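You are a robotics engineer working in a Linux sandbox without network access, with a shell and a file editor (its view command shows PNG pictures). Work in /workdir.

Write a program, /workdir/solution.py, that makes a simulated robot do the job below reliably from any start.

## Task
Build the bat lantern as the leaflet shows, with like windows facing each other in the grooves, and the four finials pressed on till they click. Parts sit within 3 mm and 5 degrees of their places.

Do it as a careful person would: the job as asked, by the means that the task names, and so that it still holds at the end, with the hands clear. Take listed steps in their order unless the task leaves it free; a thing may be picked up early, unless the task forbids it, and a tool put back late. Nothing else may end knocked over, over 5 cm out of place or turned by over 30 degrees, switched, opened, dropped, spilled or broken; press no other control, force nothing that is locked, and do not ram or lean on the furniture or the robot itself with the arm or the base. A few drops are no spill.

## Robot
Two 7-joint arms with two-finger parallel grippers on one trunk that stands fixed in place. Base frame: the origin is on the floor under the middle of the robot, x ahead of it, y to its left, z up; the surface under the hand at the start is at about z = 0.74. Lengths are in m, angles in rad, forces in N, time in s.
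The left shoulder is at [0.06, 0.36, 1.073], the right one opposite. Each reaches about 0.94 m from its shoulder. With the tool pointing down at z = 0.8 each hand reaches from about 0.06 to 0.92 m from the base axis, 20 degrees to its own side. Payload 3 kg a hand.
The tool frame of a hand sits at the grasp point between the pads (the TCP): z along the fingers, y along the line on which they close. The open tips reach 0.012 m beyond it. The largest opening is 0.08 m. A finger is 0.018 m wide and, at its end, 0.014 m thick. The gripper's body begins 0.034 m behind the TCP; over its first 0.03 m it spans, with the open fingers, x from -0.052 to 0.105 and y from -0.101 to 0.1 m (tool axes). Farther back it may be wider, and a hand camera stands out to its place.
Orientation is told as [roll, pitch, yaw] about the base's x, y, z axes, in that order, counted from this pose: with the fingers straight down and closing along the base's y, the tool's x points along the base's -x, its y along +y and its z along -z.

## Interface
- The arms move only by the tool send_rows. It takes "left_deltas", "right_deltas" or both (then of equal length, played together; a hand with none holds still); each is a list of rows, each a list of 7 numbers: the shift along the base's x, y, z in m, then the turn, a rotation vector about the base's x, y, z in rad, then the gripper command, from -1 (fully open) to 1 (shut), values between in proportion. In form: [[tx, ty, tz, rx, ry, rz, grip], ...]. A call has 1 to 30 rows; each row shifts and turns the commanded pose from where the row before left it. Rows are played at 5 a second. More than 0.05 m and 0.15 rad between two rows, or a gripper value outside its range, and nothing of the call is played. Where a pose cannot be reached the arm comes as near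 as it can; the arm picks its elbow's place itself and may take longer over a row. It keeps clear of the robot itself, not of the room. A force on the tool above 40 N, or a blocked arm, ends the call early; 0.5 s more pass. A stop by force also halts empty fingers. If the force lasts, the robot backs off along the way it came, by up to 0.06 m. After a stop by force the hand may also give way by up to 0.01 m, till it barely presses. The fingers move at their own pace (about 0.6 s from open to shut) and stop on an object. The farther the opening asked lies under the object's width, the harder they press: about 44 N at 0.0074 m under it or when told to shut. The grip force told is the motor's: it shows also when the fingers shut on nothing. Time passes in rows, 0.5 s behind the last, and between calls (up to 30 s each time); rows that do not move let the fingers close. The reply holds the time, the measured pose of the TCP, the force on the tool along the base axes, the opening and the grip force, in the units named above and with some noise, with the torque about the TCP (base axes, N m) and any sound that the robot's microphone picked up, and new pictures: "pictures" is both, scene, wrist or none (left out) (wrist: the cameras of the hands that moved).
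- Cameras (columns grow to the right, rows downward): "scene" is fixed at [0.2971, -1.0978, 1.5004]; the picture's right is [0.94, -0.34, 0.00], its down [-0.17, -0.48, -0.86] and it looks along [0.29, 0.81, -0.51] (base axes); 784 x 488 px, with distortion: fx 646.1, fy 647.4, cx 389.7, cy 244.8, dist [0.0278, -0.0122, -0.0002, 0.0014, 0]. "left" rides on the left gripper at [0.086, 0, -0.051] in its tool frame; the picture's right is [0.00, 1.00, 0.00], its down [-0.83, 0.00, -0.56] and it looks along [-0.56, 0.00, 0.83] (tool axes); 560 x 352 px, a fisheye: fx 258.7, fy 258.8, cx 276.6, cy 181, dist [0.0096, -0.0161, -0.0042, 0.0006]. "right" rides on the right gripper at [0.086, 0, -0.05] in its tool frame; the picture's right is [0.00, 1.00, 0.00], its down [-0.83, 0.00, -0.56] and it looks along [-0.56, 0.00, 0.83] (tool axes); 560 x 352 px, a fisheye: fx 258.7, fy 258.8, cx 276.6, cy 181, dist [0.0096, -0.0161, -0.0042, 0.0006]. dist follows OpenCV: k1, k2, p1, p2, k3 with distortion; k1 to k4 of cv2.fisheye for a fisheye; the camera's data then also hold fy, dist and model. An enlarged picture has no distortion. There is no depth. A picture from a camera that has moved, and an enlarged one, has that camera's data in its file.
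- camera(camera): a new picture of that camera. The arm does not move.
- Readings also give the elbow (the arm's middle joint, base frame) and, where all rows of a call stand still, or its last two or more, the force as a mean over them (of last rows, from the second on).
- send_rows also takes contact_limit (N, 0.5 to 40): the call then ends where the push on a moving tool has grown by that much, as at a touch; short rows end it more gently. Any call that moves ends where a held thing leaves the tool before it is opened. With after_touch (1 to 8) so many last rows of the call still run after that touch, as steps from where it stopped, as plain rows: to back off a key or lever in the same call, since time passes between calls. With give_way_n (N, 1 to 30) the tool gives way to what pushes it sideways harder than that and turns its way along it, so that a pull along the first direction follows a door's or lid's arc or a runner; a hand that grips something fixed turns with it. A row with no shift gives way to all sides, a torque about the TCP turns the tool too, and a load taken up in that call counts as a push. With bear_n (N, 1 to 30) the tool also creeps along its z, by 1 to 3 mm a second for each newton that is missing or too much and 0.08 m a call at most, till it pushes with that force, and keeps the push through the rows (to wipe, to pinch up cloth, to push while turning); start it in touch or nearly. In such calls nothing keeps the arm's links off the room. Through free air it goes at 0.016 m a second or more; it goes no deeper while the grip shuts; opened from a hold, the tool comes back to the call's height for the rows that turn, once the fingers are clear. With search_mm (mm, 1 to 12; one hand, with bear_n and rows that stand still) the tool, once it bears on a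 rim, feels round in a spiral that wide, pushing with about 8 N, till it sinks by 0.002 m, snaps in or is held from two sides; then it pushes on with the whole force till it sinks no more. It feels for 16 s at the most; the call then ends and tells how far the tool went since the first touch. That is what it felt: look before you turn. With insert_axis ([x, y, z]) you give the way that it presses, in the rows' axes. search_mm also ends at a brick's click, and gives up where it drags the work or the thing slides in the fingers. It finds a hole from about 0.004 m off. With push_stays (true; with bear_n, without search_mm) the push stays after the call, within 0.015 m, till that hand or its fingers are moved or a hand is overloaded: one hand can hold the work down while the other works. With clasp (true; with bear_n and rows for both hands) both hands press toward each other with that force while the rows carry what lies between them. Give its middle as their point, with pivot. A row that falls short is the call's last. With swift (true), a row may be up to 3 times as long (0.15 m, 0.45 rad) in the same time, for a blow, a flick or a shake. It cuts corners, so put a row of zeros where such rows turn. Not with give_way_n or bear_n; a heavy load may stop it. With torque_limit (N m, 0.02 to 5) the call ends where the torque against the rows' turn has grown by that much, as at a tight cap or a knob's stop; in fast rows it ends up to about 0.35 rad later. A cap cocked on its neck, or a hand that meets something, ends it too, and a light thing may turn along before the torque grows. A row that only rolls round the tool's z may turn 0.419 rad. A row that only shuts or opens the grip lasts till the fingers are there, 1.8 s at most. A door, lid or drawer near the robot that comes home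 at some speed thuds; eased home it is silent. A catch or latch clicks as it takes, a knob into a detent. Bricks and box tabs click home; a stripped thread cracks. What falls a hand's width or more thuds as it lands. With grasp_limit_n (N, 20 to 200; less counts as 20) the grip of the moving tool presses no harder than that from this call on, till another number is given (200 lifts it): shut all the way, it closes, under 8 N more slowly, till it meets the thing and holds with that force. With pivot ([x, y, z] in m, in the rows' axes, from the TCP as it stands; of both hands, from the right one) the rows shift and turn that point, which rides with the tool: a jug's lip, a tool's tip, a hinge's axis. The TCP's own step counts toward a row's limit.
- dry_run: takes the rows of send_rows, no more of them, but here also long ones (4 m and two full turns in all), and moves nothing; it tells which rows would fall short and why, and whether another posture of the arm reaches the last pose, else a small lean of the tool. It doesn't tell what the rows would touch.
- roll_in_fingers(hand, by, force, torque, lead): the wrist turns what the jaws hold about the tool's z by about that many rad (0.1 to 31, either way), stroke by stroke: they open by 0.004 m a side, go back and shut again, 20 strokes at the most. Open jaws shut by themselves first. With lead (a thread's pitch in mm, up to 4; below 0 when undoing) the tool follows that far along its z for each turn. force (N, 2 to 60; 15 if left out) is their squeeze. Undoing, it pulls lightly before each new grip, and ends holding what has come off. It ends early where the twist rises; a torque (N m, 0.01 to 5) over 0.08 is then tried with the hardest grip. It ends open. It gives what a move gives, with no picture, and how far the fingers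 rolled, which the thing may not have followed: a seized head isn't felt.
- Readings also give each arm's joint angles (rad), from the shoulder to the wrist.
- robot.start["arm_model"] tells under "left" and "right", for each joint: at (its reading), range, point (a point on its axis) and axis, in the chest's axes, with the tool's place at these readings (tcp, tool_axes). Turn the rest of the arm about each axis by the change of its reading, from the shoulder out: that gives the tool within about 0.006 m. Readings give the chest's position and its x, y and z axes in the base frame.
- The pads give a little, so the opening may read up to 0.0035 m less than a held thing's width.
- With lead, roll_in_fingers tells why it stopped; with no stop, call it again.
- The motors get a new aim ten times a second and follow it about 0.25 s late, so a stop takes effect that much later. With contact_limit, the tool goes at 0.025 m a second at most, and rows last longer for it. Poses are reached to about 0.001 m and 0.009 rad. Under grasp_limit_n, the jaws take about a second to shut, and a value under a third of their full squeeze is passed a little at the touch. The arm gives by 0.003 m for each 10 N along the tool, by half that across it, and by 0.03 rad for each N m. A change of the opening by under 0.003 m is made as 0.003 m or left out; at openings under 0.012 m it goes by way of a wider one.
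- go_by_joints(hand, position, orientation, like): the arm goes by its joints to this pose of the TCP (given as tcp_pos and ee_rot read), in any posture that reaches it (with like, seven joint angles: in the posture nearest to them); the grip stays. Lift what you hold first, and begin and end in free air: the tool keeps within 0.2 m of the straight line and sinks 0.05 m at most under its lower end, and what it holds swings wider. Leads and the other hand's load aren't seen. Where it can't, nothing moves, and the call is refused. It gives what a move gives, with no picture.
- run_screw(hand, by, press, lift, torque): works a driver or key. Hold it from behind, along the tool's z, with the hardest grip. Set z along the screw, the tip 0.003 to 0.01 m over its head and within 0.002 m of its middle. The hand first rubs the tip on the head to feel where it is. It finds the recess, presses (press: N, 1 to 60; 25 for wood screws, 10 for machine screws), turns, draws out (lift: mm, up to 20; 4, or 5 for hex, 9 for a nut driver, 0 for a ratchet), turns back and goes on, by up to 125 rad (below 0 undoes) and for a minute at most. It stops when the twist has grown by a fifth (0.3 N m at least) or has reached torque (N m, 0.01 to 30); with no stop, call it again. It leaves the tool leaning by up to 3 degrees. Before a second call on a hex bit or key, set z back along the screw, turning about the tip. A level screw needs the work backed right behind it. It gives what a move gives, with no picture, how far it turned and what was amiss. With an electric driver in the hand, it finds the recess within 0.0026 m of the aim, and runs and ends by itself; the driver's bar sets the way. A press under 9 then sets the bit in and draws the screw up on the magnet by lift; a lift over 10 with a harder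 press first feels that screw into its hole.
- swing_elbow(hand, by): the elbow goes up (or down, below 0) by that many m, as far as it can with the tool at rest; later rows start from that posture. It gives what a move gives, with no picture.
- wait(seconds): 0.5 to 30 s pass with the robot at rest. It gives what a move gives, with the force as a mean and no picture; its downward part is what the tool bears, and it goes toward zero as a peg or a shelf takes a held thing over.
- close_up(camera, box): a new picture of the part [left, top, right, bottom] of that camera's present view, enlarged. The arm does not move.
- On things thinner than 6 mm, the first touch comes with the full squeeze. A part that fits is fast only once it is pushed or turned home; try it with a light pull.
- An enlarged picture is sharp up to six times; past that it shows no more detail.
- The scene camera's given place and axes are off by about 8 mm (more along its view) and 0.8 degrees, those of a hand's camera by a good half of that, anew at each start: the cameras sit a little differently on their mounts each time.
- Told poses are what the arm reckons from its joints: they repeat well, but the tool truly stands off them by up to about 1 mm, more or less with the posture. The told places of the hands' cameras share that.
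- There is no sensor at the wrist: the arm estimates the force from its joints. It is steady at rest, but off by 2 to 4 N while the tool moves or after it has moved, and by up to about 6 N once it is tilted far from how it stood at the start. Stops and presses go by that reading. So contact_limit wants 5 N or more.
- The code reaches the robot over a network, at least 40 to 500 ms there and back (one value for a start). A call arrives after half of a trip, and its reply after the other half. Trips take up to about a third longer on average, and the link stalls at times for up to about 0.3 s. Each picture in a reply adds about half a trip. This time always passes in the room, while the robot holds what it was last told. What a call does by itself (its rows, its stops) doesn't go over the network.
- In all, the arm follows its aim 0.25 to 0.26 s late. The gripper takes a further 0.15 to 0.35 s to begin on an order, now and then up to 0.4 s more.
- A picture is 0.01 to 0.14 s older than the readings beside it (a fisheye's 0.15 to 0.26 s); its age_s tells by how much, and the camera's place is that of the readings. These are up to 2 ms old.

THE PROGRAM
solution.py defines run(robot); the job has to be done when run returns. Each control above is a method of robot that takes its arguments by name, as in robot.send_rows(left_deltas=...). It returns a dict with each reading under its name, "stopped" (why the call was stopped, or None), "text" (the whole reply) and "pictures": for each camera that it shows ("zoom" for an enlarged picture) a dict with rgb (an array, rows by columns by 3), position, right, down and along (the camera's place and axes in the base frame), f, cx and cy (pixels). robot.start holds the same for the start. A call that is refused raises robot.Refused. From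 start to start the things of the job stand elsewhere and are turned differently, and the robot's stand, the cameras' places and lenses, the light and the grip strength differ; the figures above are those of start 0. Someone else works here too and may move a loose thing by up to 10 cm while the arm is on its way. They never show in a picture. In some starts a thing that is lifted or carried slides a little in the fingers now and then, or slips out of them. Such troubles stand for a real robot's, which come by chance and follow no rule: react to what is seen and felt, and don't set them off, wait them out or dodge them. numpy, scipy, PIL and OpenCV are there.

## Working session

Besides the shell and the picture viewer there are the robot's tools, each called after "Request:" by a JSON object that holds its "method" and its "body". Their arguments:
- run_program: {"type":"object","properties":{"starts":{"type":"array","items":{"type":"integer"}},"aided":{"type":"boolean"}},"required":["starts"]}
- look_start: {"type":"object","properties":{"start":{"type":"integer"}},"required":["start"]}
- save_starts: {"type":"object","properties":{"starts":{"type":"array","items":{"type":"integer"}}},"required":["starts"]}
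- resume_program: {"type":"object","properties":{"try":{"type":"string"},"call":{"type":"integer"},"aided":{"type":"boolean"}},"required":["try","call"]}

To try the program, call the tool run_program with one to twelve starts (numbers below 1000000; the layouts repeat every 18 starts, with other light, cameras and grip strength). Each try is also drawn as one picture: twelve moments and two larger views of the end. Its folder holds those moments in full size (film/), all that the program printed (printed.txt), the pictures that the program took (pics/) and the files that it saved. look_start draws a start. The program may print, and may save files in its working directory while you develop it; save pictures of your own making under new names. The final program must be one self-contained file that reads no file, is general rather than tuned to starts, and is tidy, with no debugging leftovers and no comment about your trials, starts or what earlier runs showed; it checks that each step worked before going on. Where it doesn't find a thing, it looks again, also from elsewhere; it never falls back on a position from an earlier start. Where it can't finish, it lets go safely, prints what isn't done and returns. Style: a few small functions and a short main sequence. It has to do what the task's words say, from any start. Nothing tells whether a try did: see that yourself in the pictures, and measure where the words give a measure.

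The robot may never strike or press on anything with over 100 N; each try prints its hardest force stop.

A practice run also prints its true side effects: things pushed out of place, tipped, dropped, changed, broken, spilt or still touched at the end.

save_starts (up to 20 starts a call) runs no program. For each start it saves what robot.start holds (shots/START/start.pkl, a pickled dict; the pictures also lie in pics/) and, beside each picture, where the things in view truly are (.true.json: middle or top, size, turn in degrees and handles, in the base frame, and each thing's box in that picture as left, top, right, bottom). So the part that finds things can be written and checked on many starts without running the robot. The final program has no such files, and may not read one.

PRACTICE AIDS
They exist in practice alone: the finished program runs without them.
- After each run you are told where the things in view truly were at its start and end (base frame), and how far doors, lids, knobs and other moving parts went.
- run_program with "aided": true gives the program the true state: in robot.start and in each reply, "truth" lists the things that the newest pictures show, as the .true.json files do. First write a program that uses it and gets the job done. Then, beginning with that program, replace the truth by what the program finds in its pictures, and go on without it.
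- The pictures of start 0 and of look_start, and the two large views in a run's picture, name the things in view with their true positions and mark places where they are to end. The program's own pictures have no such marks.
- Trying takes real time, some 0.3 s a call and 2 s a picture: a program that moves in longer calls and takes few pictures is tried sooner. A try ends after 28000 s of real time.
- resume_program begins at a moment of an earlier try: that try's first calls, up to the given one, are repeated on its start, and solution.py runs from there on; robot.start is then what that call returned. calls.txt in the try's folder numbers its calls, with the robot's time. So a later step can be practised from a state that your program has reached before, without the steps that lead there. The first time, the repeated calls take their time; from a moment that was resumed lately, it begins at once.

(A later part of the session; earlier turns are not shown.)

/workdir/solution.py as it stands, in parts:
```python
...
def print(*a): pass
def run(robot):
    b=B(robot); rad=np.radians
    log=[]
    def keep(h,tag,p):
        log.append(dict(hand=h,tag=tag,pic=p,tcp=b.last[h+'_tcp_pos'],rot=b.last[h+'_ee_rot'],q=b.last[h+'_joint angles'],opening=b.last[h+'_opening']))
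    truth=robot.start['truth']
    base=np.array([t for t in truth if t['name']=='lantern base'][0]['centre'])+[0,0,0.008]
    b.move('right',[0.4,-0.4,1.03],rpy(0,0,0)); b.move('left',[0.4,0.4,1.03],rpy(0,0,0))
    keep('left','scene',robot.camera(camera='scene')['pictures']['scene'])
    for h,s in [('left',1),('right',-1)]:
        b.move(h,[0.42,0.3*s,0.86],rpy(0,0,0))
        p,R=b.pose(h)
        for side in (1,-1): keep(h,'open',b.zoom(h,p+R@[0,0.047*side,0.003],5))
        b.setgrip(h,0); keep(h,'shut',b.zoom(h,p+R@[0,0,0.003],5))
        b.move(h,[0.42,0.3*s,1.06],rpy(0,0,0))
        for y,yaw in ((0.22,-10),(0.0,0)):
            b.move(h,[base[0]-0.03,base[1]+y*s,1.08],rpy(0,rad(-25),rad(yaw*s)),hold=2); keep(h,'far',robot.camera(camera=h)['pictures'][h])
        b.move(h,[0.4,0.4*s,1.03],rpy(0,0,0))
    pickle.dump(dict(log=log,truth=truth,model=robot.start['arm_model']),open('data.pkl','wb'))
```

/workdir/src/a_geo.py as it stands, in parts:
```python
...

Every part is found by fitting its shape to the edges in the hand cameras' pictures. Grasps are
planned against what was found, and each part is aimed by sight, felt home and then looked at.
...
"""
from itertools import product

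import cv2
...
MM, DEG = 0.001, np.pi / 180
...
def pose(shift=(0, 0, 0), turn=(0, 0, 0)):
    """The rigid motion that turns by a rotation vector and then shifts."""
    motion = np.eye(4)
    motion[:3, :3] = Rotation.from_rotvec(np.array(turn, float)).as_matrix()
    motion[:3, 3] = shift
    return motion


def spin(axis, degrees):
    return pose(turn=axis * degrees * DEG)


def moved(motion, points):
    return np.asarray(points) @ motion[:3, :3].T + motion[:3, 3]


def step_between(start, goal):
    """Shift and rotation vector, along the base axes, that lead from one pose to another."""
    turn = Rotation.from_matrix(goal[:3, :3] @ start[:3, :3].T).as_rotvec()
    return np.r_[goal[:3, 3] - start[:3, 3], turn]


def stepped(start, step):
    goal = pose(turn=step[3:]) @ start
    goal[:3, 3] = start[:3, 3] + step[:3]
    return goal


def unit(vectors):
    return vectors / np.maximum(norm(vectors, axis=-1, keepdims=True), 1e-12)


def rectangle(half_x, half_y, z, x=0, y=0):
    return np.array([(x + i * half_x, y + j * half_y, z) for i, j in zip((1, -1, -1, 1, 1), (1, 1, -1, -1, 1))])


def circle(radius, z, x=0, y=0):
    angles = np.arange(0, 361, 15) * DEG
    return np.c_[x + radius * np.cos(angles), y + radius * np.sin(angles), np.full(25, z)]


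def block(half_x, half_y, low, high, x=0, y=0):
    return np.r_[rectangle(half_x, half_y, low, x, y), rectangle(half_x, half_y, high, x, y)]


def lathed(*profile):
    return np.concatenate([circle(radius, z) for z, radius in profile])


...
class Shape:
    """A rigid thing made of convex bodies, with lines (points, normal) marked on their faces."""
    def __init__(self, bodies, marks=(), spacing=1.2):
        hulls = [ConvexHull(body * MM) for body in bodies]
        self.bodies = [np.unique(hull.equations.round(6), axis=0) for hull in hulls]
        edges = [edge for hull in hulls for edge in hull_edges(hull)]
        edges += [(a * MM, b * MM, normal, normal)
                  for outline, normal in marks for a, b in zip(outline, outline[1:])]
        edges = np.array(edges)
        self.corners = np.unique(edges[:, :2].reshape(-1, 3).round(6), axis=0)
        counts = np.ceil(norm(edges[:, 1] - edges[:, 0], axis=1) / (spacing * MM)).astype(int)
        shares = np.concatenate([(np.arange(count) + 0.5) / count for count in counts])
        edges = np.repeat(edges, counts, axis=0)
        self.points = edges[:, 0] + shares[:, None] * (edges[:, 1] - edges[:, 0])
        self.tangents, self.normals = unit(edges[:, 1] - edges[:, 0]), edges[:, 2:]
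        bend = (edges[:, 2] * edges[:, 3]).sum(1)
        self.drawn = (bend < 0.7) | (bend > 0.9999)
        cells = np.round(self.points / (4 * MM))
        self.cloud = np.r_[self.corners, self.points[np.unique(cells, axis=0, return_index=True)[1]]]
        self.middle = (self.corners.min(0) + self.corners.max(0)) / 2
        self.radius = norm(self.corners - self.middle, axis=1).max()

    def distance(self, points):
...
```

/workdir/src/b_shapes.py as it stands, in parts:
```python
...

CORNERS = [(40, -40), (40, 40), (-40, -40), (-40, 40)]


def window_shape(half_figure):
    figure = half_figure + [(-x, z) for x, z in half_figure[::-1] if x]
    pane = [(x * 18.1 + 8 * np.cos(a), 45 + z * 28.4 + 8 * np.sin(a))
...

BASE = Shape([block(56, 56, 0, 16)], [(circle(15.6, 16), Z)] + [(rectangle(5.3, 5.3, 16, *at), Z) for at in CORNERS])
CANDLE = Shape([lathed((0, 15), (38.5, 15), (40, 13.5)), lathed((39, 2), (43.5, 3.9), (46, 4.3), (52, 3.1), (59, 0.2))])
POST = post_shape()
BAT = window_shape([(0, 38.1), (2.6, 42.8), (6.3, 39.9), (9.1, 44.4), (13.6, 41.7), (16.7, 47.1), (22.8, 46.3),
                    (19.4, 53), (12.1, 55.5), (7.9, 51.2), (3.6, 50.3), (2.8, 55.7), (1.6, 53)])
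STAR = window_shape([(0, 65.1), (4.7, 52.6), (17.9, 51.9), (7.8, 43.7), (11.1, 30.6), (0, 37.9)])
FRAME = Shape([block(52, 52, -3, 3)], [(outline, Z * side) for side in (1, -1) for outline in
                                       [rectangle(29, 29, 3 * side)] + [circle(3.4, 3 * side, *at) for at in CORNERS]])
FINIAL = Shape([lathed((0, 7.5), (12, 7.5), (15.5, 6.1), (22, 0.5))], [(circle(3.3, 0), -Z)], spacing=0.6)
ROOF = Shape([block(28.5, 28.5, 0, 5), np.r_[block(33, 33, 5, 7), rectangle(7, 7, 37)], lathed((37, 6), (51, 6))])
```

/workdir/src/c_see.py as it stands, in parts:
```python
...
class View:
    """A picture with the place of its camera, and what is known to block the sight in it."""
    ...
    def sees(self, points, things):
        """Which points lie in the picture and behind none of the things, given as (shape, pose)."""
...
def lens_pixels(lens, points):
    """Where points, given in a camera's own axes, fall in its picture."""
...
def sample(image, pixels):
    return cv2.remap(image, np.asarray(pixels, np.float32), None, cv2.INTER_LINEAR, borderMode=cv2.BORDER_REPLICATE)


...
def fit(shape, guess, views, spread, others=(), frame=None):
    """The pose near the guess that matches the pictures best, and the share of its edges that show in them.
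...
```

View /workdir/pics/m.png

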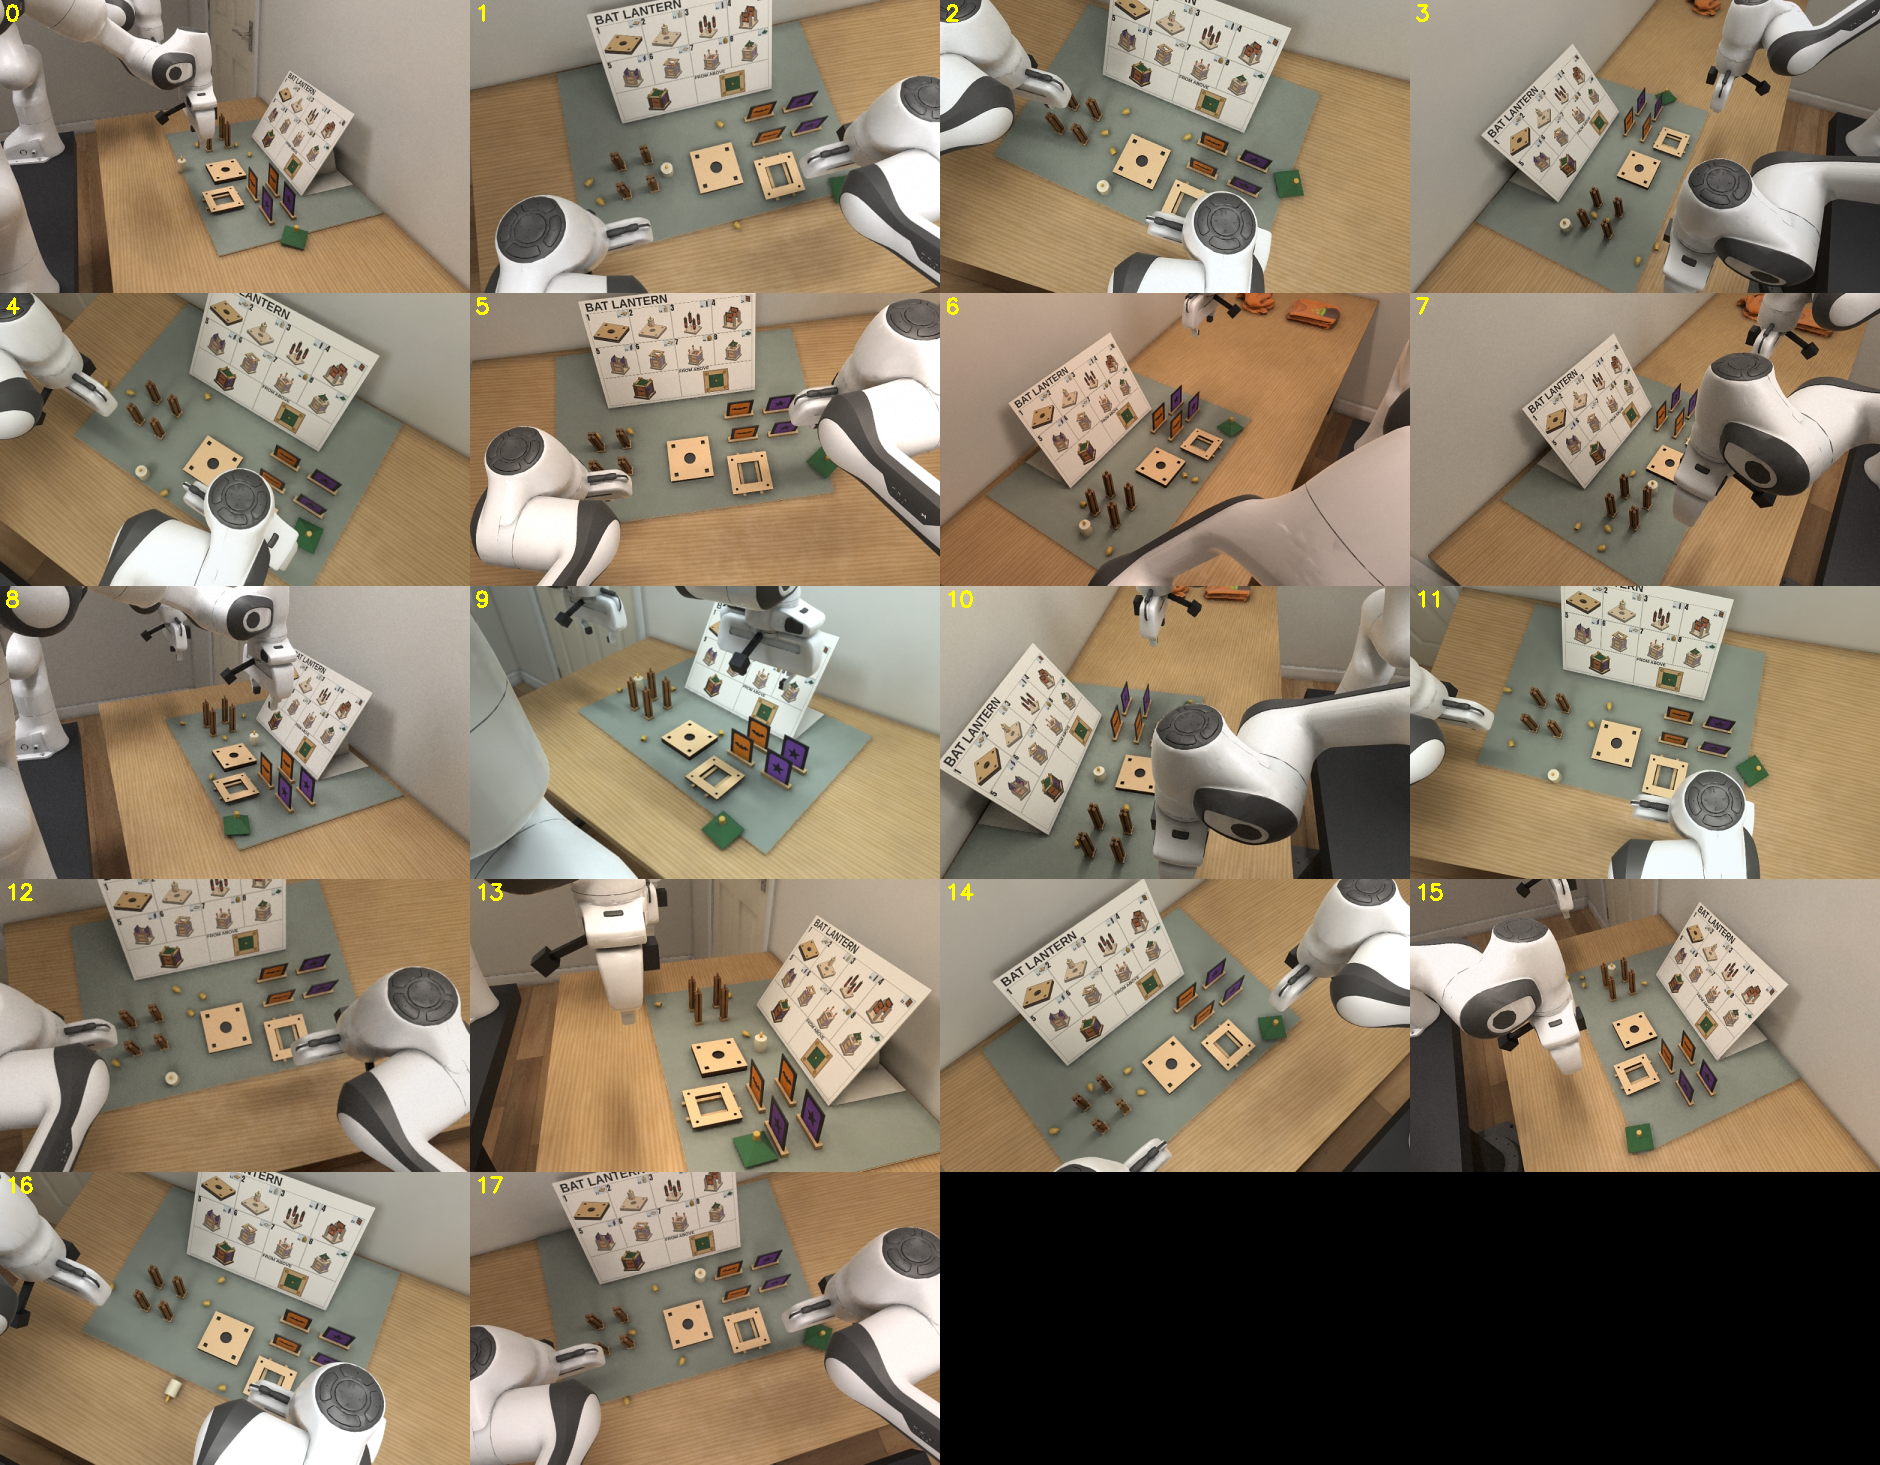

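```bash
cd /workdir; python3 - <<'E'
s=open('src/a_geo.py').read()
s=s.replace('''from itertools import product
''','''from collections import namedtuple
from itertools import product
''')
s=s.replace('''    motion[:3, :3] = Rotation.from_rotvec(np.array(turn, float)).as_matrix()
''','''    motion[:3, :3] = cv2.Rodrigues(np.array(turn, float))[0]
''')
s=s.replace('''def moved(motion''','''def at(x, y, z, yaw=0):
    return pose(np.array([x, y, z]) * MM, Z * yaw * DEG)


def raised(place, height):
    return pose(Z * height) @ place


def tilt(place):
    """Degrees between a pose's z axis and the vertical, up or down."""
    return np.arccos(np.minimum(abs(place[..., 2, 2]), 1)) / DEG


def moved(motion''')
s=s.replace('''def stepped(start, step):
    goal = pose(turn=step[3:]) @ start
    goal[:3, 3] = start[:3, 3] + step[:3]
    return goal


''','')
s=s.replace('''        self.radius = norm(self.corners - self.middle, axis=1).max()
''','''        self.half = self.corners.max(0) - self.middle
        self.radius = norm(self.corners - self.middle, axis=1).max()
''')
s+='''

def gap(solids, things, least=0.03):
    """The least distance between two lists of (shape, pose), up to a limit."""
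    for (solid, here), (thing, there) in product(solids, things):
        relative = inv(there) @ here
        if norm(moved(relative, solid.middle) - thing.middle) < solid.radius + thing.radius + least:
            for shape, points in ((thing, moved(relative, solid.cloud)), (solid, moved(inv(relative), thing.cloud))):
                near = (abs(points - shape.middle) < shape.half + least).all(1)
                least = shape.distance(points[near]).min(initial=least) if near.any() else least
    return least


def lowest(solids):
    return min(moved(place, shape.corners)[:, 2].min() for shape, place in solids)


def apart(shape, here, there):
    """The farthest that any point of a shape lies from itself in two poses."""
    return norm(moved(here, shape.corners) - moved(there, shape.corners), axis=1).max()
'''
open('src/a_geo.py','w').write(s)

s=open('src/b_shapes.py').read()
s=s[:s.index('ROOF = ')]
s=s.replace('*at)','*xy)').replace('for at in','for xy in')
s=s.replace('''CORNERS = [(40, -40), (40, 40), (-40, -40), (-40, 40)]
''','''CORNERS = [(40, -40), (40, 40), (-40, -40), (-40, 40)]
SOCKETS = [(-10, 165), (65, 165), (-10, 235), (65, 235)]
STANDS = [(40, -150), (110, -150), (40, -260), (110, -260)]
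DOWN, LYING = spin(Y, 180), spin(Y, 90)
''')
s=s.replace('''FRAME = Shape([block(52, 52, -3, 3)], [(outline, Z * side) for side in (1, -1) for outline in
                                       [rectangle(29, 29, 3 * side)] + [circle(3.4, 3 * side, *xy) for xy in CORNERS]])
''','''FRAME = frame_shape()
''')
s=s.replace('''BASE = Shape(''','''def frame_shape():
    """The top frame is seen as one slab with marks, and it is in the way as four bars."""
    frame = Shape([block(52, 52, -3, 3)], [(outline, Z * side) for side in (1, -1) for outline in
                                           [rectangle(29, 29, 3 * side)] + [circle(3.4, 3 * side, *xy) for xy in CORNERS]])
    frame.bodies = Shape([moved(spin(Z, a), block(11.5, 52, -3, 3, 40.5)) for a in range(0, 360, 90)]).bodies
    return frame


BASE = Shape(''')
s+='''ROOF = Shape([block(28.1, 28.1, 0, 6), np.r_[block(33, 33, 6, 7.2), rectangle(6.7, 6.7, 35.4)],
              lathed((35.4, 6.5), (49, 6.5), (51, 4.8))])
BOARD = Shape([block(11.2, 11.2, 0, 9, *xy) for xy in SOCKETS] + [block(8, 40.8, 0, 12, *xy) for xy in STANDS]
              + [block(59, 4, 0, 9, -60, y) for y in (-128, -172)], [(rectangle(260, 360, 0, 120), Z)], spacing=3)
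BACKDROP = Shape([np.r_[rectangle(100, 212, 0, 278), rectangle(5, 212, 262, 333)], block(10, 600, 0, 600, 395)], spacing=8)

Grip = namedtuple("Grip", "site width cost")
Kind = namedtuple("Kind", "name shape tint turns depth rests grips")


def grips(site, width, most_lean, cost=0):
    """Ways to hold a part by a site, with the fingers closing along the site's y."""
    return [Grip(site @ spin(Y, lean) @ DOWN, width * MM, cost) for lean in range(-most_lean, most_lean + 1, 15)]


WINDOW_GRIPS = grips(at(0, 0, 79), 3, 15) + grips(at(0, 0, 83, 90), 69, 60, cost=2)
UPRIGHT_OR_LYING = [np.eye(4), LYING]
WINDOW_RESTS = [np.eye(4), spin(X, 90)]
KINDS = {kind.name: kind for kind in (
    Kind("base", BASE, (0.44, 0.38, 0.9), 4, 0, [np.eye(4)], []),
    Kind("candle", CANDLE, (0.17, 0.14, 0.9), 12, 6 * MM, UPRIGHT_OR_LYING, grips(at(0, 0, 30), 30, 90)),
    Kind("post", POST, (0.84, 0.88, -1.9), 4, 9.5 * MM, UPRIGHT_OR_LYING, grips(at(0, 0, 89), 18, 90)),
    Kind("bat window", BAT, (1.37, 2.1, -0.8), 2, 91 * MM, WINDOW_RESTS, WINDOW_GRIPS),
    Kind("star window", STAR, (1.03, -1.7, -2), 2, 91 * MM, WINDOW_RESTS, WINDOW_GRIPS),
    Kind("top frame", FRAME, (0.44, 0.38, 0.9), 4, 15.5 * MM, [np.eye(4)],
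         grips(at(0, 40.5, 0), 23, 15) + grips(at(0, 40.5, 0, 180), 23, 15)),
    Kind("finial", FINIAL, (0.49, 1.15, 0), 12, 9.5 * MM, UPRIGHT_OR_LYING, grips(at(0, 0, 10.5), 15, 90)),
    Kind("roof", ROOF, (-0.98, 0.73, -1), 4, 6 * MM, [np.eye(4)], grips(at(0, 0, 46.5), 13, 30)))}


class Part:
    """One piece: its seat on the base, the points of other parts that bear it, and where it is now."""

    def __init__(self, name, seat, supports=(), holder=None):
        self.kind, self.shape = KINDS[name], KINDS[name].shape
        self.seat, self.supports, self.holder = seat, supports, holder
        self.place, self.seated, self.tries = None, False, 0

    def corners(self):
        return moved(self.place, self.shape.corners)


def lantern_parts():
    """All parts in the leaflet's order."""
    base = Part("base", np.eye(4))
    on_base = [(base, (*xy, 16)) for xy in CORNERS]
    posts = [Part("post", at(*xy, 6.5), on_base, at(*socket, 0)) for xy, socket in zip(CORNERS, SOCKETS)]
    windows = []
    for name, (x, y), stand in zip(["bat window"] * 2 + ["star window"] * 2, [(40, 0), (-40, 0), (0, 40), (0, -40)], STANDS):
        grooves = [(post, ((4 * u + x) / 5, (4 * v + y) / 5, 107)) for post, (u, v) in zip(posts, CORNERS) if u == x or v == y]
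        windows.append(Part(name, at(x, y, 16, 90 if x else 0), grooves, at(*stand, 0, 90)))
    frame = Part("top frame", at(0, 0, 110), [(post, (*xy, 122)) for post, xy in zip(posts, CORNERS)], at(-60, -150, 12))
    on_frame = [(frame, (*xy, 113)) for xy in CORNERS]
    return [base, Part("candle", at(0, 0, 10), on_base), *posts, *windows, frame,
            *[Part("finial", at(*xy, 113), on_frame) for xy in CORNERS], Part("roof", at(0, 0, 107), on_frame)]
'''
open('src/b_shapes.py','w').write(s)

s=open('src/c_see.py').read()
s+='''

def colour_spots(view, kind, things, height):
    """Points of a level plane where the picture shows a kind's colour and none of the known things."""
    field = np.stack(np.meshgrid(np.arange(0.3, 1.05, 0.002), np.arange(-0.6, 0.65, 0.002), [height]), -1)[:, :, 0]
    seen = view.sees(field.reshape(-1, 3), things).reshape(field.shape[:2])
    red, green, blue = np.log(sample(view.light, view.pixels(field))).transpose(2, 0, 1)
    tints = np.stack([red - green, green - blue, green], -1)
    greenest = np.percentile(tints[seen, 0], [3, 15])
    tints -= np.median(tints[seen & (tints[..., 0] > greenest[0]) & (tints[..., 0] < greenest[1])], axis=0)
    palette = [kind.tint, (0, 0, 0), (0, 0, -1), (0.49, 0.51, 0.3), (0.49, 0.51, -0.7)] + [k.tint for k in KINDS.values()]
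    nearest = np.argmin([norm((tints - tint) * (1, 1, 0.3), axis=-1) for tint in palette], axis=0)
    mask = cv2.morphologyEx((seen & (nearest == 0)).astype(np.uint8), cv2.MORPH_OPEN, np.ones((3, 3)))
    count, labels = cv2.connectedComponents(cv2.morphologyEx(mask, cv2.MORPH_CLOSE, np.ones((3, 3))))
    spots = [field[labels == label] for label in range(1, count)]
    face = np.prod(np.sort(2 * kind.shape.half)[1:]) / 0.002 ** 2
    return [spot.mean(0) for spot in sorted(spots, key=len, reverse=True) if 0.1 * face < len(spot) < 6 * face]


def best_rest(view, kind, spot, floor, things):
    """The way of lying on the floor, in the direction of a spot, that matches the picture best."""
    eye, fits = view.camera[:3, 3], []
    for rest in kind.rests:
        for yaw in range(0, 360 if tilt(rest) > 1 else 360 // kind.turns, 30):
            guess = spin(Z, yaw) @ rest @ pose(-kind.shape.middle)
            height = floor - lowest([(kind.shape, guess)])
            middle = pose(eye + (spot - eye) * (height - eye[2]) / (spot[2] - eye[2]))
            fits.append(fit(kind.shape, middle @ guess, [view], (6, 6, 1.5, 3, 3, 10), things, middle))
    return fit(kind.shape, max(fits, key=lambda found: found[1])[0], [view], (2, 2, 1.5, 4, 4, 3), things)
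'''
open('src/c_see.py','w').write(s)
E
cat > src/d_arm.py <<'E'


# ---------------------------------------------------------------- the arms

FINGER = Shape([block(9, 7, -6, 12, 0, 7), np.r_[rectangle(9, 7, -6, 0, 9), rectangle(11, 10, -34, 0, 17)]], spacing=3)
PALM = Shape([np.r_[rectangle(24, 100, -34), block(32, 100, -100, -50)], block(13, 18, -77, -43, -39),
              np.array([(x, y, z) for x, z in ((85, -45), (106, -64), (84, -80), (30, -90), (30, -70)) for y in (-22, 22)]),
              lathed((-260, 48), (-100, 48))], spacing=4)
PAD_EDGES = (([(7.2, 42, 11.2), (7.2, 50.7, 11.2), (8.6, 49.9, -5.2)], X),
             ([(7.6, 48.6, -5.5), (-8.6, 48.6, -5.5), (-8.6, 42, -5.5)], -Z))
OPEN_PADS = Shape([], [(np.array(line) * (1, side, 1), normal) for line, normal in PAD_EDGES for side in (1, -1)], 0.3)
WIDEST = 0.08


class Trouble(Exception):
    """A step did not go as it should."""


def hand(tool, opening):
    return [(FINGER, tool @ spin(Z, side) @ pose(Y * opening / 2)) for side in (0, 180)] + [(PALM, tool)]


class Arm:
    """One arm with its gripper and camera. While it holds a part, part.place is tool @ hold."""

    def __init__(self, robot, side):
        self.robot, self.side, self.sign = robot, side, 1 if side == "left" else -1
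        self.grip, self.part, self.hold, self.width, self.mount = -1.0, None, None, 0, np.eye(4)
        self.read(robot.start)
        model = robot.start["arm_model"][side]
        self.axes, self.pivots = unit(np.array(model["axis"])), np.add(model["point"], robot.start["chest position"])
        self.first_joints, self.first_tool = self.joints, self.tool
        self.limits = np.array(model["range"]) + (0.12, -0.12)
        self.limits[[3, 5], 0] = 0.65, 0.25
        self.lens = robot.start["pictures"][side]
        self.eye = inv(self.tool) @ View(self.lens).told

    def read(self, reply):
        turn = Rotation.from_euler("xyz", reply[f"{self.side}_ee_rot"]).as_rotvec()
        self.tool = pose(reply[f"{self.side}_tcp_pos"], turn) @ DOWN
        self.joints, self.opening = np.array(reply[f"{self.side}_joint angles"]), reply[f"{self.side}_opening"]

    def forward(self, joints):
        """The tool's pose at these joint angles, and each joint's axis and pivot."""
        motion, axes, pivots = np.eye(4), [], []
        for axis, pivot, angle in zip(self.axes, self.pivots, joints - self.first_joints):
            axes.append(motion[:3, :3] @ axis)
            pivots.append(moved(motion, pivot))
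            turn = pose(turn=axis * angle)
            turn[:3, 3] = pivot - turn[:3, :3] @ pivot
            motion = motion @ turn
        return motion @ self.first_tool, np.array(axes), np.array(pivots)

    def posture(self, goal):
        """Joint angles, well inside their ranges and with the elbow up, that reach a pose; else None."""
        joints = np.array([0, 0.2, 0, 1.9, 0, 0.9, 0])
        joints[6] = step_between(self.forward(joints)[0], goal)[3:] @ self.axes[6]
        for _ in range(25):
            tool, axes, pivots = self.forward(joints)
            error = step_between(tool, goal)
            if norm(error) < 1e-3:
                joints[6] = (joints[6] - self.limits[6, 0]) % (2 * np.pi) + self.limits[6, 0]
                return joints if ((joints > self.limits[:, 0]) & (joints < self.limits[:, 1])).all() else None
            slopes = np.c_[np.cross(axes, tool[:3, 3] - pivots), axes].T * (1, 1, 0, 1, 1, 1, 1)
            change = slopes.T @ np.linalg.solve(slopes @ slopes.T + 1e-4 * np.eye(6), error)
            joints += change / max(1, 2.5 * norm(change))
        return None

    def solids(self, tool):
        return hand(tool, self.opening) + ([(self.part.shape, tool @ self.hold)] if self.part else [])

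    def play(self, waypoints, stride=0.04, rests=1, **options):
        """Moves straight through the poses. Gives the last reply."""
        rows = []
        for start, goal in zip([self.tool, *waypoints], waypoints):
            step = step_between(start, goal)
            count = int(max(norm(step[:3]) / stride, norm(step[3:]) / 0.14) + 0.99) or 1
            rows += [[*(step / count).tolist(), self.grip]] * count
        rows += [[0.0] * 6 + [self.grip]] * rests
        for first in range(0, len(rows), 30):
            reply = self.robot.send_rows(**{f"{self.side}_deltas": rows[first:first + 30]}, **options)
            self.read(reply)
            if self.part and self.opening < self.width / 2:
                part, self.part = self.part, None
                raise Trouble(f"the {part.kind.name} slipped out of the fingers")
            if reply["stopped"]:
                break
        return reply

    def set_opening(self, opening):
        self.grip = float(1 - 2 * min(opening, WIDEST) / WIDEST)
        self.play([])

    def settle(self, goal, tip, tolerance):
        """Comes down to a pose again and again, till a point of the tool is sideways where it should be."""
        for _ in range(6):
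            self.play([raised(goal, 3 * MM), goal])
            if norm((moved(self.tool, tip) - moved(goal, tip))[:2]) < tolerance:
                return

    def travel(self, goal, things):
        """Goes up, across at the least height that clears the things, and down to the goal."""
        joints = self.posture(goal)
        if joints is None:
            raise Trouble(f"the {self.side} arm cannot reach that far")
        count = int(max(norm(goal[:3, 3] - self.tool[:3, 3]) / 0.04, abs(joints - self.joints).max() / 0.12)) + 1
        path = np.array([self.forward(between)[0] for between in np.linspace(self.joints, joints, count + 1)])
        path[0], path[-1] = self.tool, goal
        path[:, :3, 3] = np.linspace(self.tool[:3, 3], goal[:3, 3], count + 1)
        for height in np.arange(path[:, 2, 3].min(), 1.1, 0.02):
            path[:, 2, 3] = path[:, 2, 3].clip(height)
            if count == 1 or all(gap(self.solids(tool), things) > 0.015 for tool in path):
                break
        stopped = self.play([*path[int(path[0, 2, 3] == self.tool[2, 3]):], goal])["stopped"]
        if stopped or norm(step_between(self.tool, goal) * np.repeat([10, 1], 3)) > 0.06:
            raise Trouble(f"the {self.side} arm did not arrive: {stopped}")

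    def viewpoint(self, target, distance, heading, slant):
        """The tool pose from which the camera sees a target, slanted from straight above."""
        tool = spin(Z, heading * self.sign) @ spin(Y, 34 - slant) @ DOWN
        return pose(target - moved(tool @ self.eye, Z * distance)) @ tool

    def look(self, points=None):
        """The camera's whole view, or a close-up of the points."""
        if points is None:
            picture = self.robot.camera(camera=self.side)["pictures"][self.side]
        else:
            size = np.array(self.lens["rgb"].shape[1::-1])
            pixels = lens_pixels(self.lens, moved(inv(self.tool @ self.eye @ self.mount), points)).clip(0, size)
            half = np.clip(np.ptp(pixels, axis=0).max() / 2 + 20, 47, size[1] / 2)
            middle = ((pixels.min(0) + pixels.max(0)) / 2).clip(half, size - half)
            box = np.r_[middle - half, middle + half].round().astype(int).tolist()
            picture = self.robot.close_up(camera=self.side, box=box)["pictures"]["zoom"]
        view = View(picture, self.mount)
        self.tool = view.told @ inv(self.eye)
        view.screens = self.solids(self.tool)[:2]
        return view

    def calibrate(self, base, things):
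        """Finds how the camera sits on the hand, from its own pads and the base. Gives the base's pose."""
        self.set_opening(WIDEST)
        views = [self.look(moved(self.tool, pad)) for pad in np.split(OPEN_PADS.corners[OPEN_PADS.corners[:, 1].argsort()], 2)]
        for view in views:
            view.screens = []
        found, share = fit(OPEN_PADS, self.tool, views, (4, 4, 4, 0.7, 0.7, 0.7))
        pads = [(view, moved(self.tool, OPEN_PADS.corners), view.pixels(moved(found, OPEN_PADS.corners)))
                for view in views if share > 0.5]
        sights, top = [], rectangle(56, 56, 16)[:4] * MM

        def misfit(x):
            mount, corners = pose(x[:3], x[3:6]), moved(base @ pose(x[6:9], Z * x[9]), top)
            errors = [x[:10] / (0.005, 0.005, 0.005, 0.01, 0.01, 0.01, 0.05, 0.05, 0.001, 0.1), x[10:] / 0.0004]
            errors += [(view.pixels(points, view.told @ mount) - pixels) / 3 for view, points, pixels in pads]
            errors += [(view.pixels(corners + slack, view.told @ mount) - pixels) / 0.3
                       for (view, pixels), slack in zip(sights, x[10:].reshape(-1, 3))]
            return np.concatenate([error.ravel() for error in errors])

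        x = least_squares(misfit, np.zeros(19), x_scale=MM).x
        for distance, heading, slant in ((0.33, 0, 40), (0.26, -80, 25), (0.22, 20, 25)):
            self.mount, guess = pose(x[:3], x[3:6]), base @ pose(x[6:9], Z * x[9])
            self.travel(self.viewpoint(moved(guess, top).mean(0), distance, heading, slant), things)
            view = self.look(moved(guess, top))
            found, share = fit(BASE, guess, [view], (6, 6, 3, 0.7, 0.7, 2))
            if share > 0.5:
                sights.append((view, view.pixels(moved(found, top))))
                x = least_squares(misfit, x, x_scale=MM).x
        if len(sights) < 2:
            raise Trouble("the base is not where it was seen")
        self.mount = pose(x[:3], x[3:6])
        return base @ pose(x[6:9], Z * x[9])
E
cat > src/e_plan.py <<'E'


# ---------------------------------------------------------------- planning

Plan = namedtuple("Plan", "cost arm turn grip goal seats")
SLACK = 10 * MM


def grasp(place, shape, grip):
    """The tool pose for a grip, raised till the fingertips clear what the part rests on; None if too high."""
    site = place @ grip.site
    tool = site @ pose(-3.5 * MM * Z)
    tips = lowest(hand(tool, grip.width + SLACK)[:2])
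    tool = raised(tool, max(0, lowest([(shape, place)]) + 1.2 * MM - tips))
    x, y, z = moved(inv(tool), site[:3, 3])
    return tool if abs(x) < 6.8 * MM and abs(y) < 3 * MM and z < 10.4 * MM else None


def awkwardness(arm, tools):
    """A first guess at how hard tool poses are for an arm: leaning, twisted or far away."""
    heading = np.arctan2(-tools[..., 1, 0], -tools[..., 0, 0]) + arm.sign * 30 * DEG
    reach = norm(tools[..., :2, 3] - 0.2 * tools[..., :2, 2] - arm.pivots[0, :2], axis=-1)
    return (tilt(tools) / 25) ** 2 + 0.2 * (1 - np.cos(heading)) + (reach / 0.8) ** 6 + 30 * tools[..., 2, 1] ** 2


def crowding(arm, tool, opening, things, floor, lift):
    """How tight it is to bring the hand straight down to a pose; infinite where it can't be done."""
    room = lowest([(PALM, tool)]) - floor - 2 * MM
    for height in (0, 0.015, 0.03, 0.06, 0.1):
        room = gap(hand(raised(tool, height), opening), things, min(room, 0.015)) if room > MM else 0
    postures = [arm.posture(raised(tool, height)) for height in (0, lift) if room > MM]
    if not postures or any(joints is None for joints in postures):
        return np.inf
    wrist = arm.forward(postures[0])[2][4:5]
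    clear = all(shape.distance(moved(inv(place), wrist))[0] > 0.075 for shape, place in things)
    return 5 * MM / room + postures[0][4] ** 2 / 4 if clear and wrist[0, 2] > floor + 0.08 else np.inf


def best_plan(arms, part, goals, things, floor):
    """The easiest way to take a part to one of the goals, given as (pose, cost, whether it is the seat)."""
    places, costs, seats = (np.array(column) for column in zip(*goals))
    options = []
    for grip, yaw in product(part.kind.grips, range(0, 360, 360 // part.kind.turns)):
        place = part.place @ spin(Z, yaw)
        tool = grasp(place, part.shape, grip)
        if tool is not None and tool[2, 2] < -0.6 and abs(tool[2, 1]) < 0.45:
            puts = places @ inv(place) @ tool
            allowed = puts[:, 2, 2] < np.where(seats & (part.shape is FINIAL), -0.93, -0.6)
            for arm in arms if allowed.any() else []:
                guesses = np.where(allowed, costs + awkwardness(arm, puts), np.inf) + awkwardness(arm, tool) + grip.cost
                options.append((guesses, arm, spin(Z, yaw), grip, tool, puts))
    best = Plan(np.inf, *[None] * 5)
    for guesses, arm, turn, grip, tool, puts in sorted(options, key=lambda option: option[0].min()):
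        if guesses.min() + 0.7 >= best.cost:
            break
        opening = min(grip.width + SLACK, WIDEST)
        taking = crowding(arm, tool, opening, things + [(part.shape, part.place)], lowest([(part.shape, part.place)]), 0.055)
        for index in np.argsort(guesses)[:16]:
            if guesses[index] + taking + 0.35 >= best.cost:
                break
            early = early_release(part, grip) if seats[index] else 0
            lift = part.kind.depth + 0.025 - early
            cost = guesses[index] + taking + crowding(arm, raised(puts[index], early), opening, things, floor, lift)
            if cost < best.cost:
                best = Plan(cost, arm, turn, grip, places[index], seats[index])
    return best if best.arm else None


def early_release(part, grip):
    """A window held by its edges has to be let go above its seat, before the fingers meet the pins."""
    return 0.036 if grip.width > 0.06 else 0
E
cat > src/f_job.py <<'E'


# ---------------------------------------------------------------- the job

TABLE_MIDDLE = np.array([0.66, 0, 0.746])
LOOKOUTS = [((-0.03, 0.17), 0.38, 0, 22), ((0.05, 0.12), 0.33, -70, 25), ((0.1, 0.08), 0.3, 0, 10),
            ((-0.18, 0.15), 0.36, 0, 5), ((0, 0.38), 0.34, 0, 25), ((0.08, 0.25), 0.3, 50, 25)]
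SURE = 0.55


class Bench:
    """What is known of the table, and the steps that are done on it."""

    def __init__(self, robot):
        self.arms = [Arm(robot, side) for side in ("left", "right")]
        self.parts = lantern_parts()
        self.base, self.board, self.working = self.parts[0], None, list(self.arms)

    def things(self, *left_out):
        fixed = [] if self.board is None else [(BOARD, self.board), (BACKDROP, self.board)]
        return fixed + [(part.shape, part.place) for part in self.parts if part.place is not None and part not in left_out]

    def floor(self, point):
        """The height of the mat, or of the table beside it."""
        if self.board is None:
            return TABLE_MIDDLE[2]
        x, y, _ = moved(inv(self.board), point) / MM
        return self.board[2, 3] - (0 if x > -140 and abs(y) < 360 else 6 * MM)

    def use(self, arm):
        """Parks any other arm."""
        for other in self.working:
            if other is not arm:
                other.travel(at(380, 470 * other.sign, 1030, -20 * other.sign) @ DOWN, self.things())
        self.working = [arm] if arm else []

    def views(self, lookouts):
        """Takes each hand to each lookout in turn, and gives the arm with its view."""
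        middle = TABLE_MIDDLE if self.board is None else self.board[:3, 3]
        for ((x, y), *angle), arm in product(lookouts, self.arms):
            tool = arm.viewpoint(middle + (x, y * arm.sign, 0), *angle)
            if arm.posture(tool) is not None and gap(hand(tool, 0), self.things()) > 0.02:
                self.use(arm)
                arm.set_opening(0)
                arm.travel(tool, self.things())
                yield arm, arm.look()

    def search(self, parts):
        """Finds parts by their colour and shape, from as many lookouts as it takes."""
        for arm, view in self.views(LOOKOUTS):
            for kind in KINDS.values():
                missing = [part for part in parts if part.kind is kind and part.place is None]
                for spot in colour_spots(view, kind, self.things(), self.floor(TABLE_MIDDLE) + 0.008)[:6] if missing else []:
                    close = arm.look(spot + block(1, 1, -1, 1) * kind.shape.radius)
                    place, share = best_rest(close, kind, spot, self.floor(spot), self.things())
                    if share > SURE + 0.1 and gap([(kind.shape, place)], self.things()) > -3 * MM:
                        missing.pop(0).place = place
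                    if not missing:
                        break
            if all(part.place is not None for part in parts):
                return
        raise Trouble("not found: " + ", ".join(part.kind.name for part in parts if part.place is None))

    def survey(self):
        """Finds the base, sets up the cameras on it, then finds the holders and the loose parts."""
        self.base.place = None
        self.use(None)
        self.search([self.base])
        base, views = self.base.place, []
        base = at(*base[:3, 3] / MM, (np.arctan2(base[1, 0], base[0, 0]) / DEG + 45) % 90 - 45)
        base[2, 3] = TABLE_MIDDLE[2]
        for arm in self.arms:
            self.use(arm)
            base = arm.calibrate(base, self.things())
        self.base.place, self.base.seated = base, True
        views = [view for _, view in self.views(LOOKOUTS[:1])]
        fits = [fit(BOARD, base, views, (wide, wide, 0.3, 0.05, 0.05, wide / 5), self.things()) for wide in (5, 50, 50, 50)]
        self.board = max(fits, key=lambda found: found[1])[0]
        for part in self.parts:
            if part.holder is not None:
                part.place = self.board @ part.holder
        self.search([part for part in self.parts if part.place is None])

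    def refit(self, part, view, spread, arm=None):
        """Sets a part's pose by a picture, if it shows there. What is seated on the base moves with it."""
        place, share = fit(part.shape, part.place, [view], spread, self.things(part) + (arm.solids(arm.tool)[3:] if arm else []))
        if share > SURE:
            motion = place @ inv(part.place)
            for other in self.parts:
                if other is part or part is self.base and other.seated:
                    other.place = motion @ other.place
        return share > SURE

    def seat_of(self, part):
        """Where a part belongs, going by where the parts that bear it really stand."""
        planned = np.array([point for _, point in part.supports]) * MM
        found = np.array([moved(bearer.place @ inv(bearer.seat), point) for (bearer, _), point in zip(part.supports, planned)])
        yaw = np.angle(np.vdot(*[(points - points.mean(0)) @ (1, 1j, 0) for points in (planned, found)]))
        return pose(found.mean(0), Z * yaw) @ pose(-planned.mean(0)) @ part.seat

    def spare_places(self, part):
        """Goals on free spots of the mat: standing, or lying with the top away from the robot."""
        spots = moved(self.board, np.array(list(product(range(-110, 131, 30), range(-330, 331, 30), [0]))) * MM)
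        room = np.min([shape.distance(moved(inv(place), spots + 0.01 * Z)) for shape, place in self.things(part)], axis=0)
        merit = np.minimum(room, 0.08) + np.minimum(norm(spots - self.base.place[:3, 3], axis=1), 0.18) / 2
        merit -= norm(spots - part.place[:3, 3], axis=1) / 30
        attitudes = [(spin(Z, yaw) @ spin(Y, lean), 5 + abs(lean) / 15) for yaw in range(0, 360, 30) for lean in (-15, 0, 15)]
        attitudes = attitudes if part.shape in (CANDLE, FINIAL, ROOF) else []
        attitudes += [(rest, 20) for rest in part.kind.rests[1:]] + [(rest @ spin(Z, 180), 20) for rest in part.kind.rests[1:]]
        goals = []
        for _ in range(3):
            spot = spots[merit.argmax()]
            merit -= norm(spots - spot, axis=1) < 0.07
            for attitude, cost in attitudes:
                place = pose(spot) @ attitude @ pose(-part.shape.middle)
                goals.append((raised(place, spot[2] - lowest([(part.shape, place)])), cost, False))
        return goals

    def plan(self, part, seat=True):
        goals = [(self.seat_of(part) @ spin(Z, yaw), 0, True) for yaw in range(0, 360, 360 // part.kind.turns) if seat]
        return best_plan(self.arms, part, goals + self.spare_places(part), self.things(part), self.board[2, 3])

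    def pick(self, part, seat):
        """Hovers over a part, looks whether it is still there, and lifts it. Gives the plan."""
        for _ in range(4):
            if part.place is None:
                self.search([part])
            plan = self.plan(part, seat)
            if plan is None:
                raise Trouble(f"no way to grasp the {part.kind.name}")
            arm, expected = plan.arm, part.place
            self.use(arm)
            arm.set_opening(plan.grip.width + SLACK)
            arm.travel(raised(grasp(part.place @ plan.turn, part.shape, plan.grip), 0.055), self.things())
            if not self.refit(part, arm.look(part.corners()), (3, 3, 0.8, 2, 2, 4)):
                part.place = None
                continue
            tool = grasp(part.place @ plan.turn, part.shape, plan.grip)
            if tool is not None and apart(part.shape, part.place, expected) < 5 * MM:
                break
        else:
            raise Trouble(f"the {part.kind.name} is not where it was seen")
        arm.settle(raised(tool, 8 * MM), np.zeros(3), 0.8 * MM)
        if arm.play([tool], 2 * MM, contact_limit=8)["stopped"] and arm.tool[2, 3] > tool[2, 3] + 2 * MM:
            raise Trouble(f"the fingers met something beside the {part.kind.name}")
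        arm.set_opening(0)
        arm.play([])
        if not -3.6 * MM < arm.opening - plan.grip.width < 1.5 * MM or arm.opening < 1.2 * MM:
            raise Trouble(f"the {part.kind.name} is not between the fingers")
        arm.part, arm.width, arm.hold = part, arm.opening, inv(tool) @ part.place @ plan.turn
        arm.hold[:3, 3] += moved(inv(arm.tool), tool[:3, 3]) * (1, 0, 1)
        part.place = None
        arm.play([raised(arm.tool, 0.02)], 5 * MM)
        return plan

    def check_hold(self, arm, view):
        """Sees how the part sits in the fingers now."""
        guess, others = arm.tool @ arm.hold, self.things()
        place, share = fit(arm.part.shape, guess, [view], (0.7, 0.3, 0.7, 0.7, 1, 0.7), others, arm.tool)
        slid, slid_share = fit(arm.part.shape, guess, [view], (4, 0.5, 4, 1, 6, 1), others, arm.tool)
        arm.hold = inv(arm.tool) @ (slid if slid_share > share + 0.08 else place)

    def aim(self, arm, turn):
        """Hovers over the seat, looks at the part and at what will bear it. Gives the part's goal."""
        part = arm.part
        bearers = list(dict.fromkeys([self.base] + [bearer for bearer, _ in part.supports]))
        arm.travel(raised(self.seat_of(part), part.kind.depth + 0.025) @ turn @ inv(arm.hold), self.things())
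        view = arm.look(np.r_[moved(arm.tool @ arm.hold, part.shape.corners), np.concatenate([b.corners() for b in bearers])])
        self.refit(self.base, view, (2, 2, 0.4, 0.15, 0.15, 1.5), arm)
        for bearer in bearers[1:]:
            self.refit(bearer, view, (0.7, 0.7, 0.4, 0.7, 0.7, 1.5), arm)
        self.check_hold(arm, view)
        return self.seat_of(part) @ turn

    def push_in(self, arm, goal):
        """Lowers the held part straight into its seat, feeling for the way in if it lands on the rim."""
        depth, tool, force = arm.part.kind.depth, goal @ inv(arm.hold), 30 if arm.part.shape is FINIAL else 10
        arm.settle(raised(tool, depth + 2 * MM), arm.hold[:3, 3], 0.4 * MM)
        for _ in range(4):
            left = (arm.tool @ arm.hold)[2, 3] - goal[2, 3]
            arm.play([raised(arm.tool, -left - 4 * MM)], MM, contact_limit=7 if left > depth - 1.5 * MM else force)
            left = (arm.tool @ arm.hold)[2, 3] - goal[2, 3]
            if left < 1.3 * MM:
                return True
            if left > depth - 1.5 * MM:
                arm.play([], rests=3, bear_n=10, search_mm=3, insert_axis=[0, 0, -1])
        return False

    def slide_in(self, arm, goal, early, attempt):
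        """Puts one corner of the held window into its groove, then the other, and slides it down."""
        aside = (0, 0.5, -0.5)[attempt % 3]
        rim = raised(goal, arm.part.kind.depth)
        tools = [rim @ at(x, aside, z) @ spin(Y, roll) @ inv(arm.hold) for x, z, roll in
                 ((-1.5, 4.4, 4), (-1.5, -0.8, 4), (1.2, -0.8, 4), (1.2, -6, 4), (0, -12, 0))]
        arm.settle(tools[0], arm.hold[:3, 3], 0.35 * MM)
        if arm.play(tools[1:], MM, contact_limit=7)["stopped"]:
            return False
        tool = raised(goal @ inv(arm.hold), early)
        for _ in range(3):
            if arm.tool[2, 3] > tool[2, 3] + 8 * MM:
                arm.play([raised(tool, 5 * MM)], 4 * MM, contact_limit=10)
            arm.play([raised(tool, 0 if early else -3 * MM)], MM, contact_limit=8)
            if arm.tool[2, 3] < tool[2, 3] + 1.5 * MM:
                return True
        return False

    def let_go(self, arm, expected, spread):
        """Opens the fingers, rises and looks where the part has come to rest."""
        part, arm.part = arm.part, None
        part.place = expected
        arm.set_opening(arm.width + SLACK)
        arm.play([raised(arm.tool, 0.02), raised(arm.tool, 0.05)], 0.01)
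        if not self.refit(part, arm.look(part.corners()), spread):
            part.place = None
            raise Trouble(f"the {part.kind.name} did not stay where it was put")

    def insert(self, plan):
        arm, part = plan.arm, plan.arm.part
        turn, early = inv(self.seat_of(part)) @ plan.goal, early_release(part, plan.grip)
        for attempt in range(8):
            goal = self.aim(arm, turn)
            if self.slide_in(arm, goal, early, attempt) if part.shape in (BAT, STAR) else self.push_in(arm, goal):
                self.let_go(arm, goal @ inv(turn), (1.5, 1.5, 1.5 + early / MM / 3, 2, 2, 2))
                part.seated = apart(part.shape, part.place, self.seat_of(part)) < 3.5 * MM
                if not part.seated:
                    raise Trouble(f"the {part.kind.name} is not home")
                return
            arm.play([raised(arm.tool, goal[2, 3] + part.kind.depth + 0.025 - (arm.tool @ arm.hold)[2, 3])], 5 * MM)
        raise Trouble(f"the {part.kind.name} does not go in")

    def put_aside(self, arm, goal):
        """Sets the held part down on the mat."""
        part = arm.part
        arm.travel(raised(goal, 0.03) @ inv(arm.hold), self.things())
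        self.check_hold(arm, arm.look(moved(arm.tool @ arm.hold, part.shape.corners)))
        tool = goal @ inv(arm.hold)
        tool = raised(tool, self.board[2, 3] + 0.7 * MM - lowest(hand(tool, arm.width + SLACK) + arm.solids(tool)[3:]))
        arm.play([raised(tool, 6 * MM)], 0.01)
        arm.play([tool], 1.5 * MM, contact_limit=7)
        rest = pose(goal[:3, 3], np.cross(goal[:3, 2], Z) * (tilt(goal) < 30)) @ pose(-goal[:3, 3]) @ goal
        self.let_go(arm, raised(rest, self.board[2, 3] - lowest([(part.shape, rest)])), (3, 3, 0.5, 1, 1, 5))

    def advance(self, part, seat=True):
        """Takes a part to its seat, or else to where it can be grasped better."""
        plan = self.pick(part, seat)
        if plan.seats:
            self.insert(plan)
        else:
            self.put_aside(plan.arm, plan.goal)

    def recover(self):
        """Sets down whatever is held, and lifts the hands clear."""
        for arm in self.working:
            if arm.part:
                arm.part.place = arm.tool @ arm.hold
                arm.part = None
            arm.set_opening(arm.opening + SLACK)
            arm.play([raised(arm.tool, max(0, 0.96 - arm.tool[2, 3]))], 0.01)

    def next_part(self):
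        """The least tried part of the leaflet's first unfinished step."""
        waiting = [part for part in self.parts if not part.seated]
        return min((part for part in waiting if part.kind is waiting[0].kind), key=lambda part: part.tries, default=None)


def run(robot):
    bench = Bench(robot)
    bench.survey()
    while (part := bench.next_part()) and part.tries < 4:
        part.tries += 1
        try:
            bench.advance(part)
        except (Trouble, robot.Refused) as trouble:
            print(trouble)
            bench.recover()
    bench.use(None)
    missing = [part.kind.name for part in bench.parts if not part.seated]
    print("Not done: " + ", ".join(missing) if missing else "The lantern is built.")
E
cat > dev/mk.sh <<'E'
#!/bin/bash
# mk.sh [suffix files]
cd /workdir; cat src/[a-f]_*.py "$@" > solution.py; python3 -c "import ast;ast.parse(open('solution.py').read())"; wc -l solution.py
E
chmod +x dev/mk.sh; sed -i 's/\[a-c\]_/[a-f]_/' dev/vis.py; dev/mk.sh; time python3 -c "exec(open('solution.py').read())"
```

```text
926 solution.py
real	0m0.774s
user	0m0.618s
sys	0m0.150s
```

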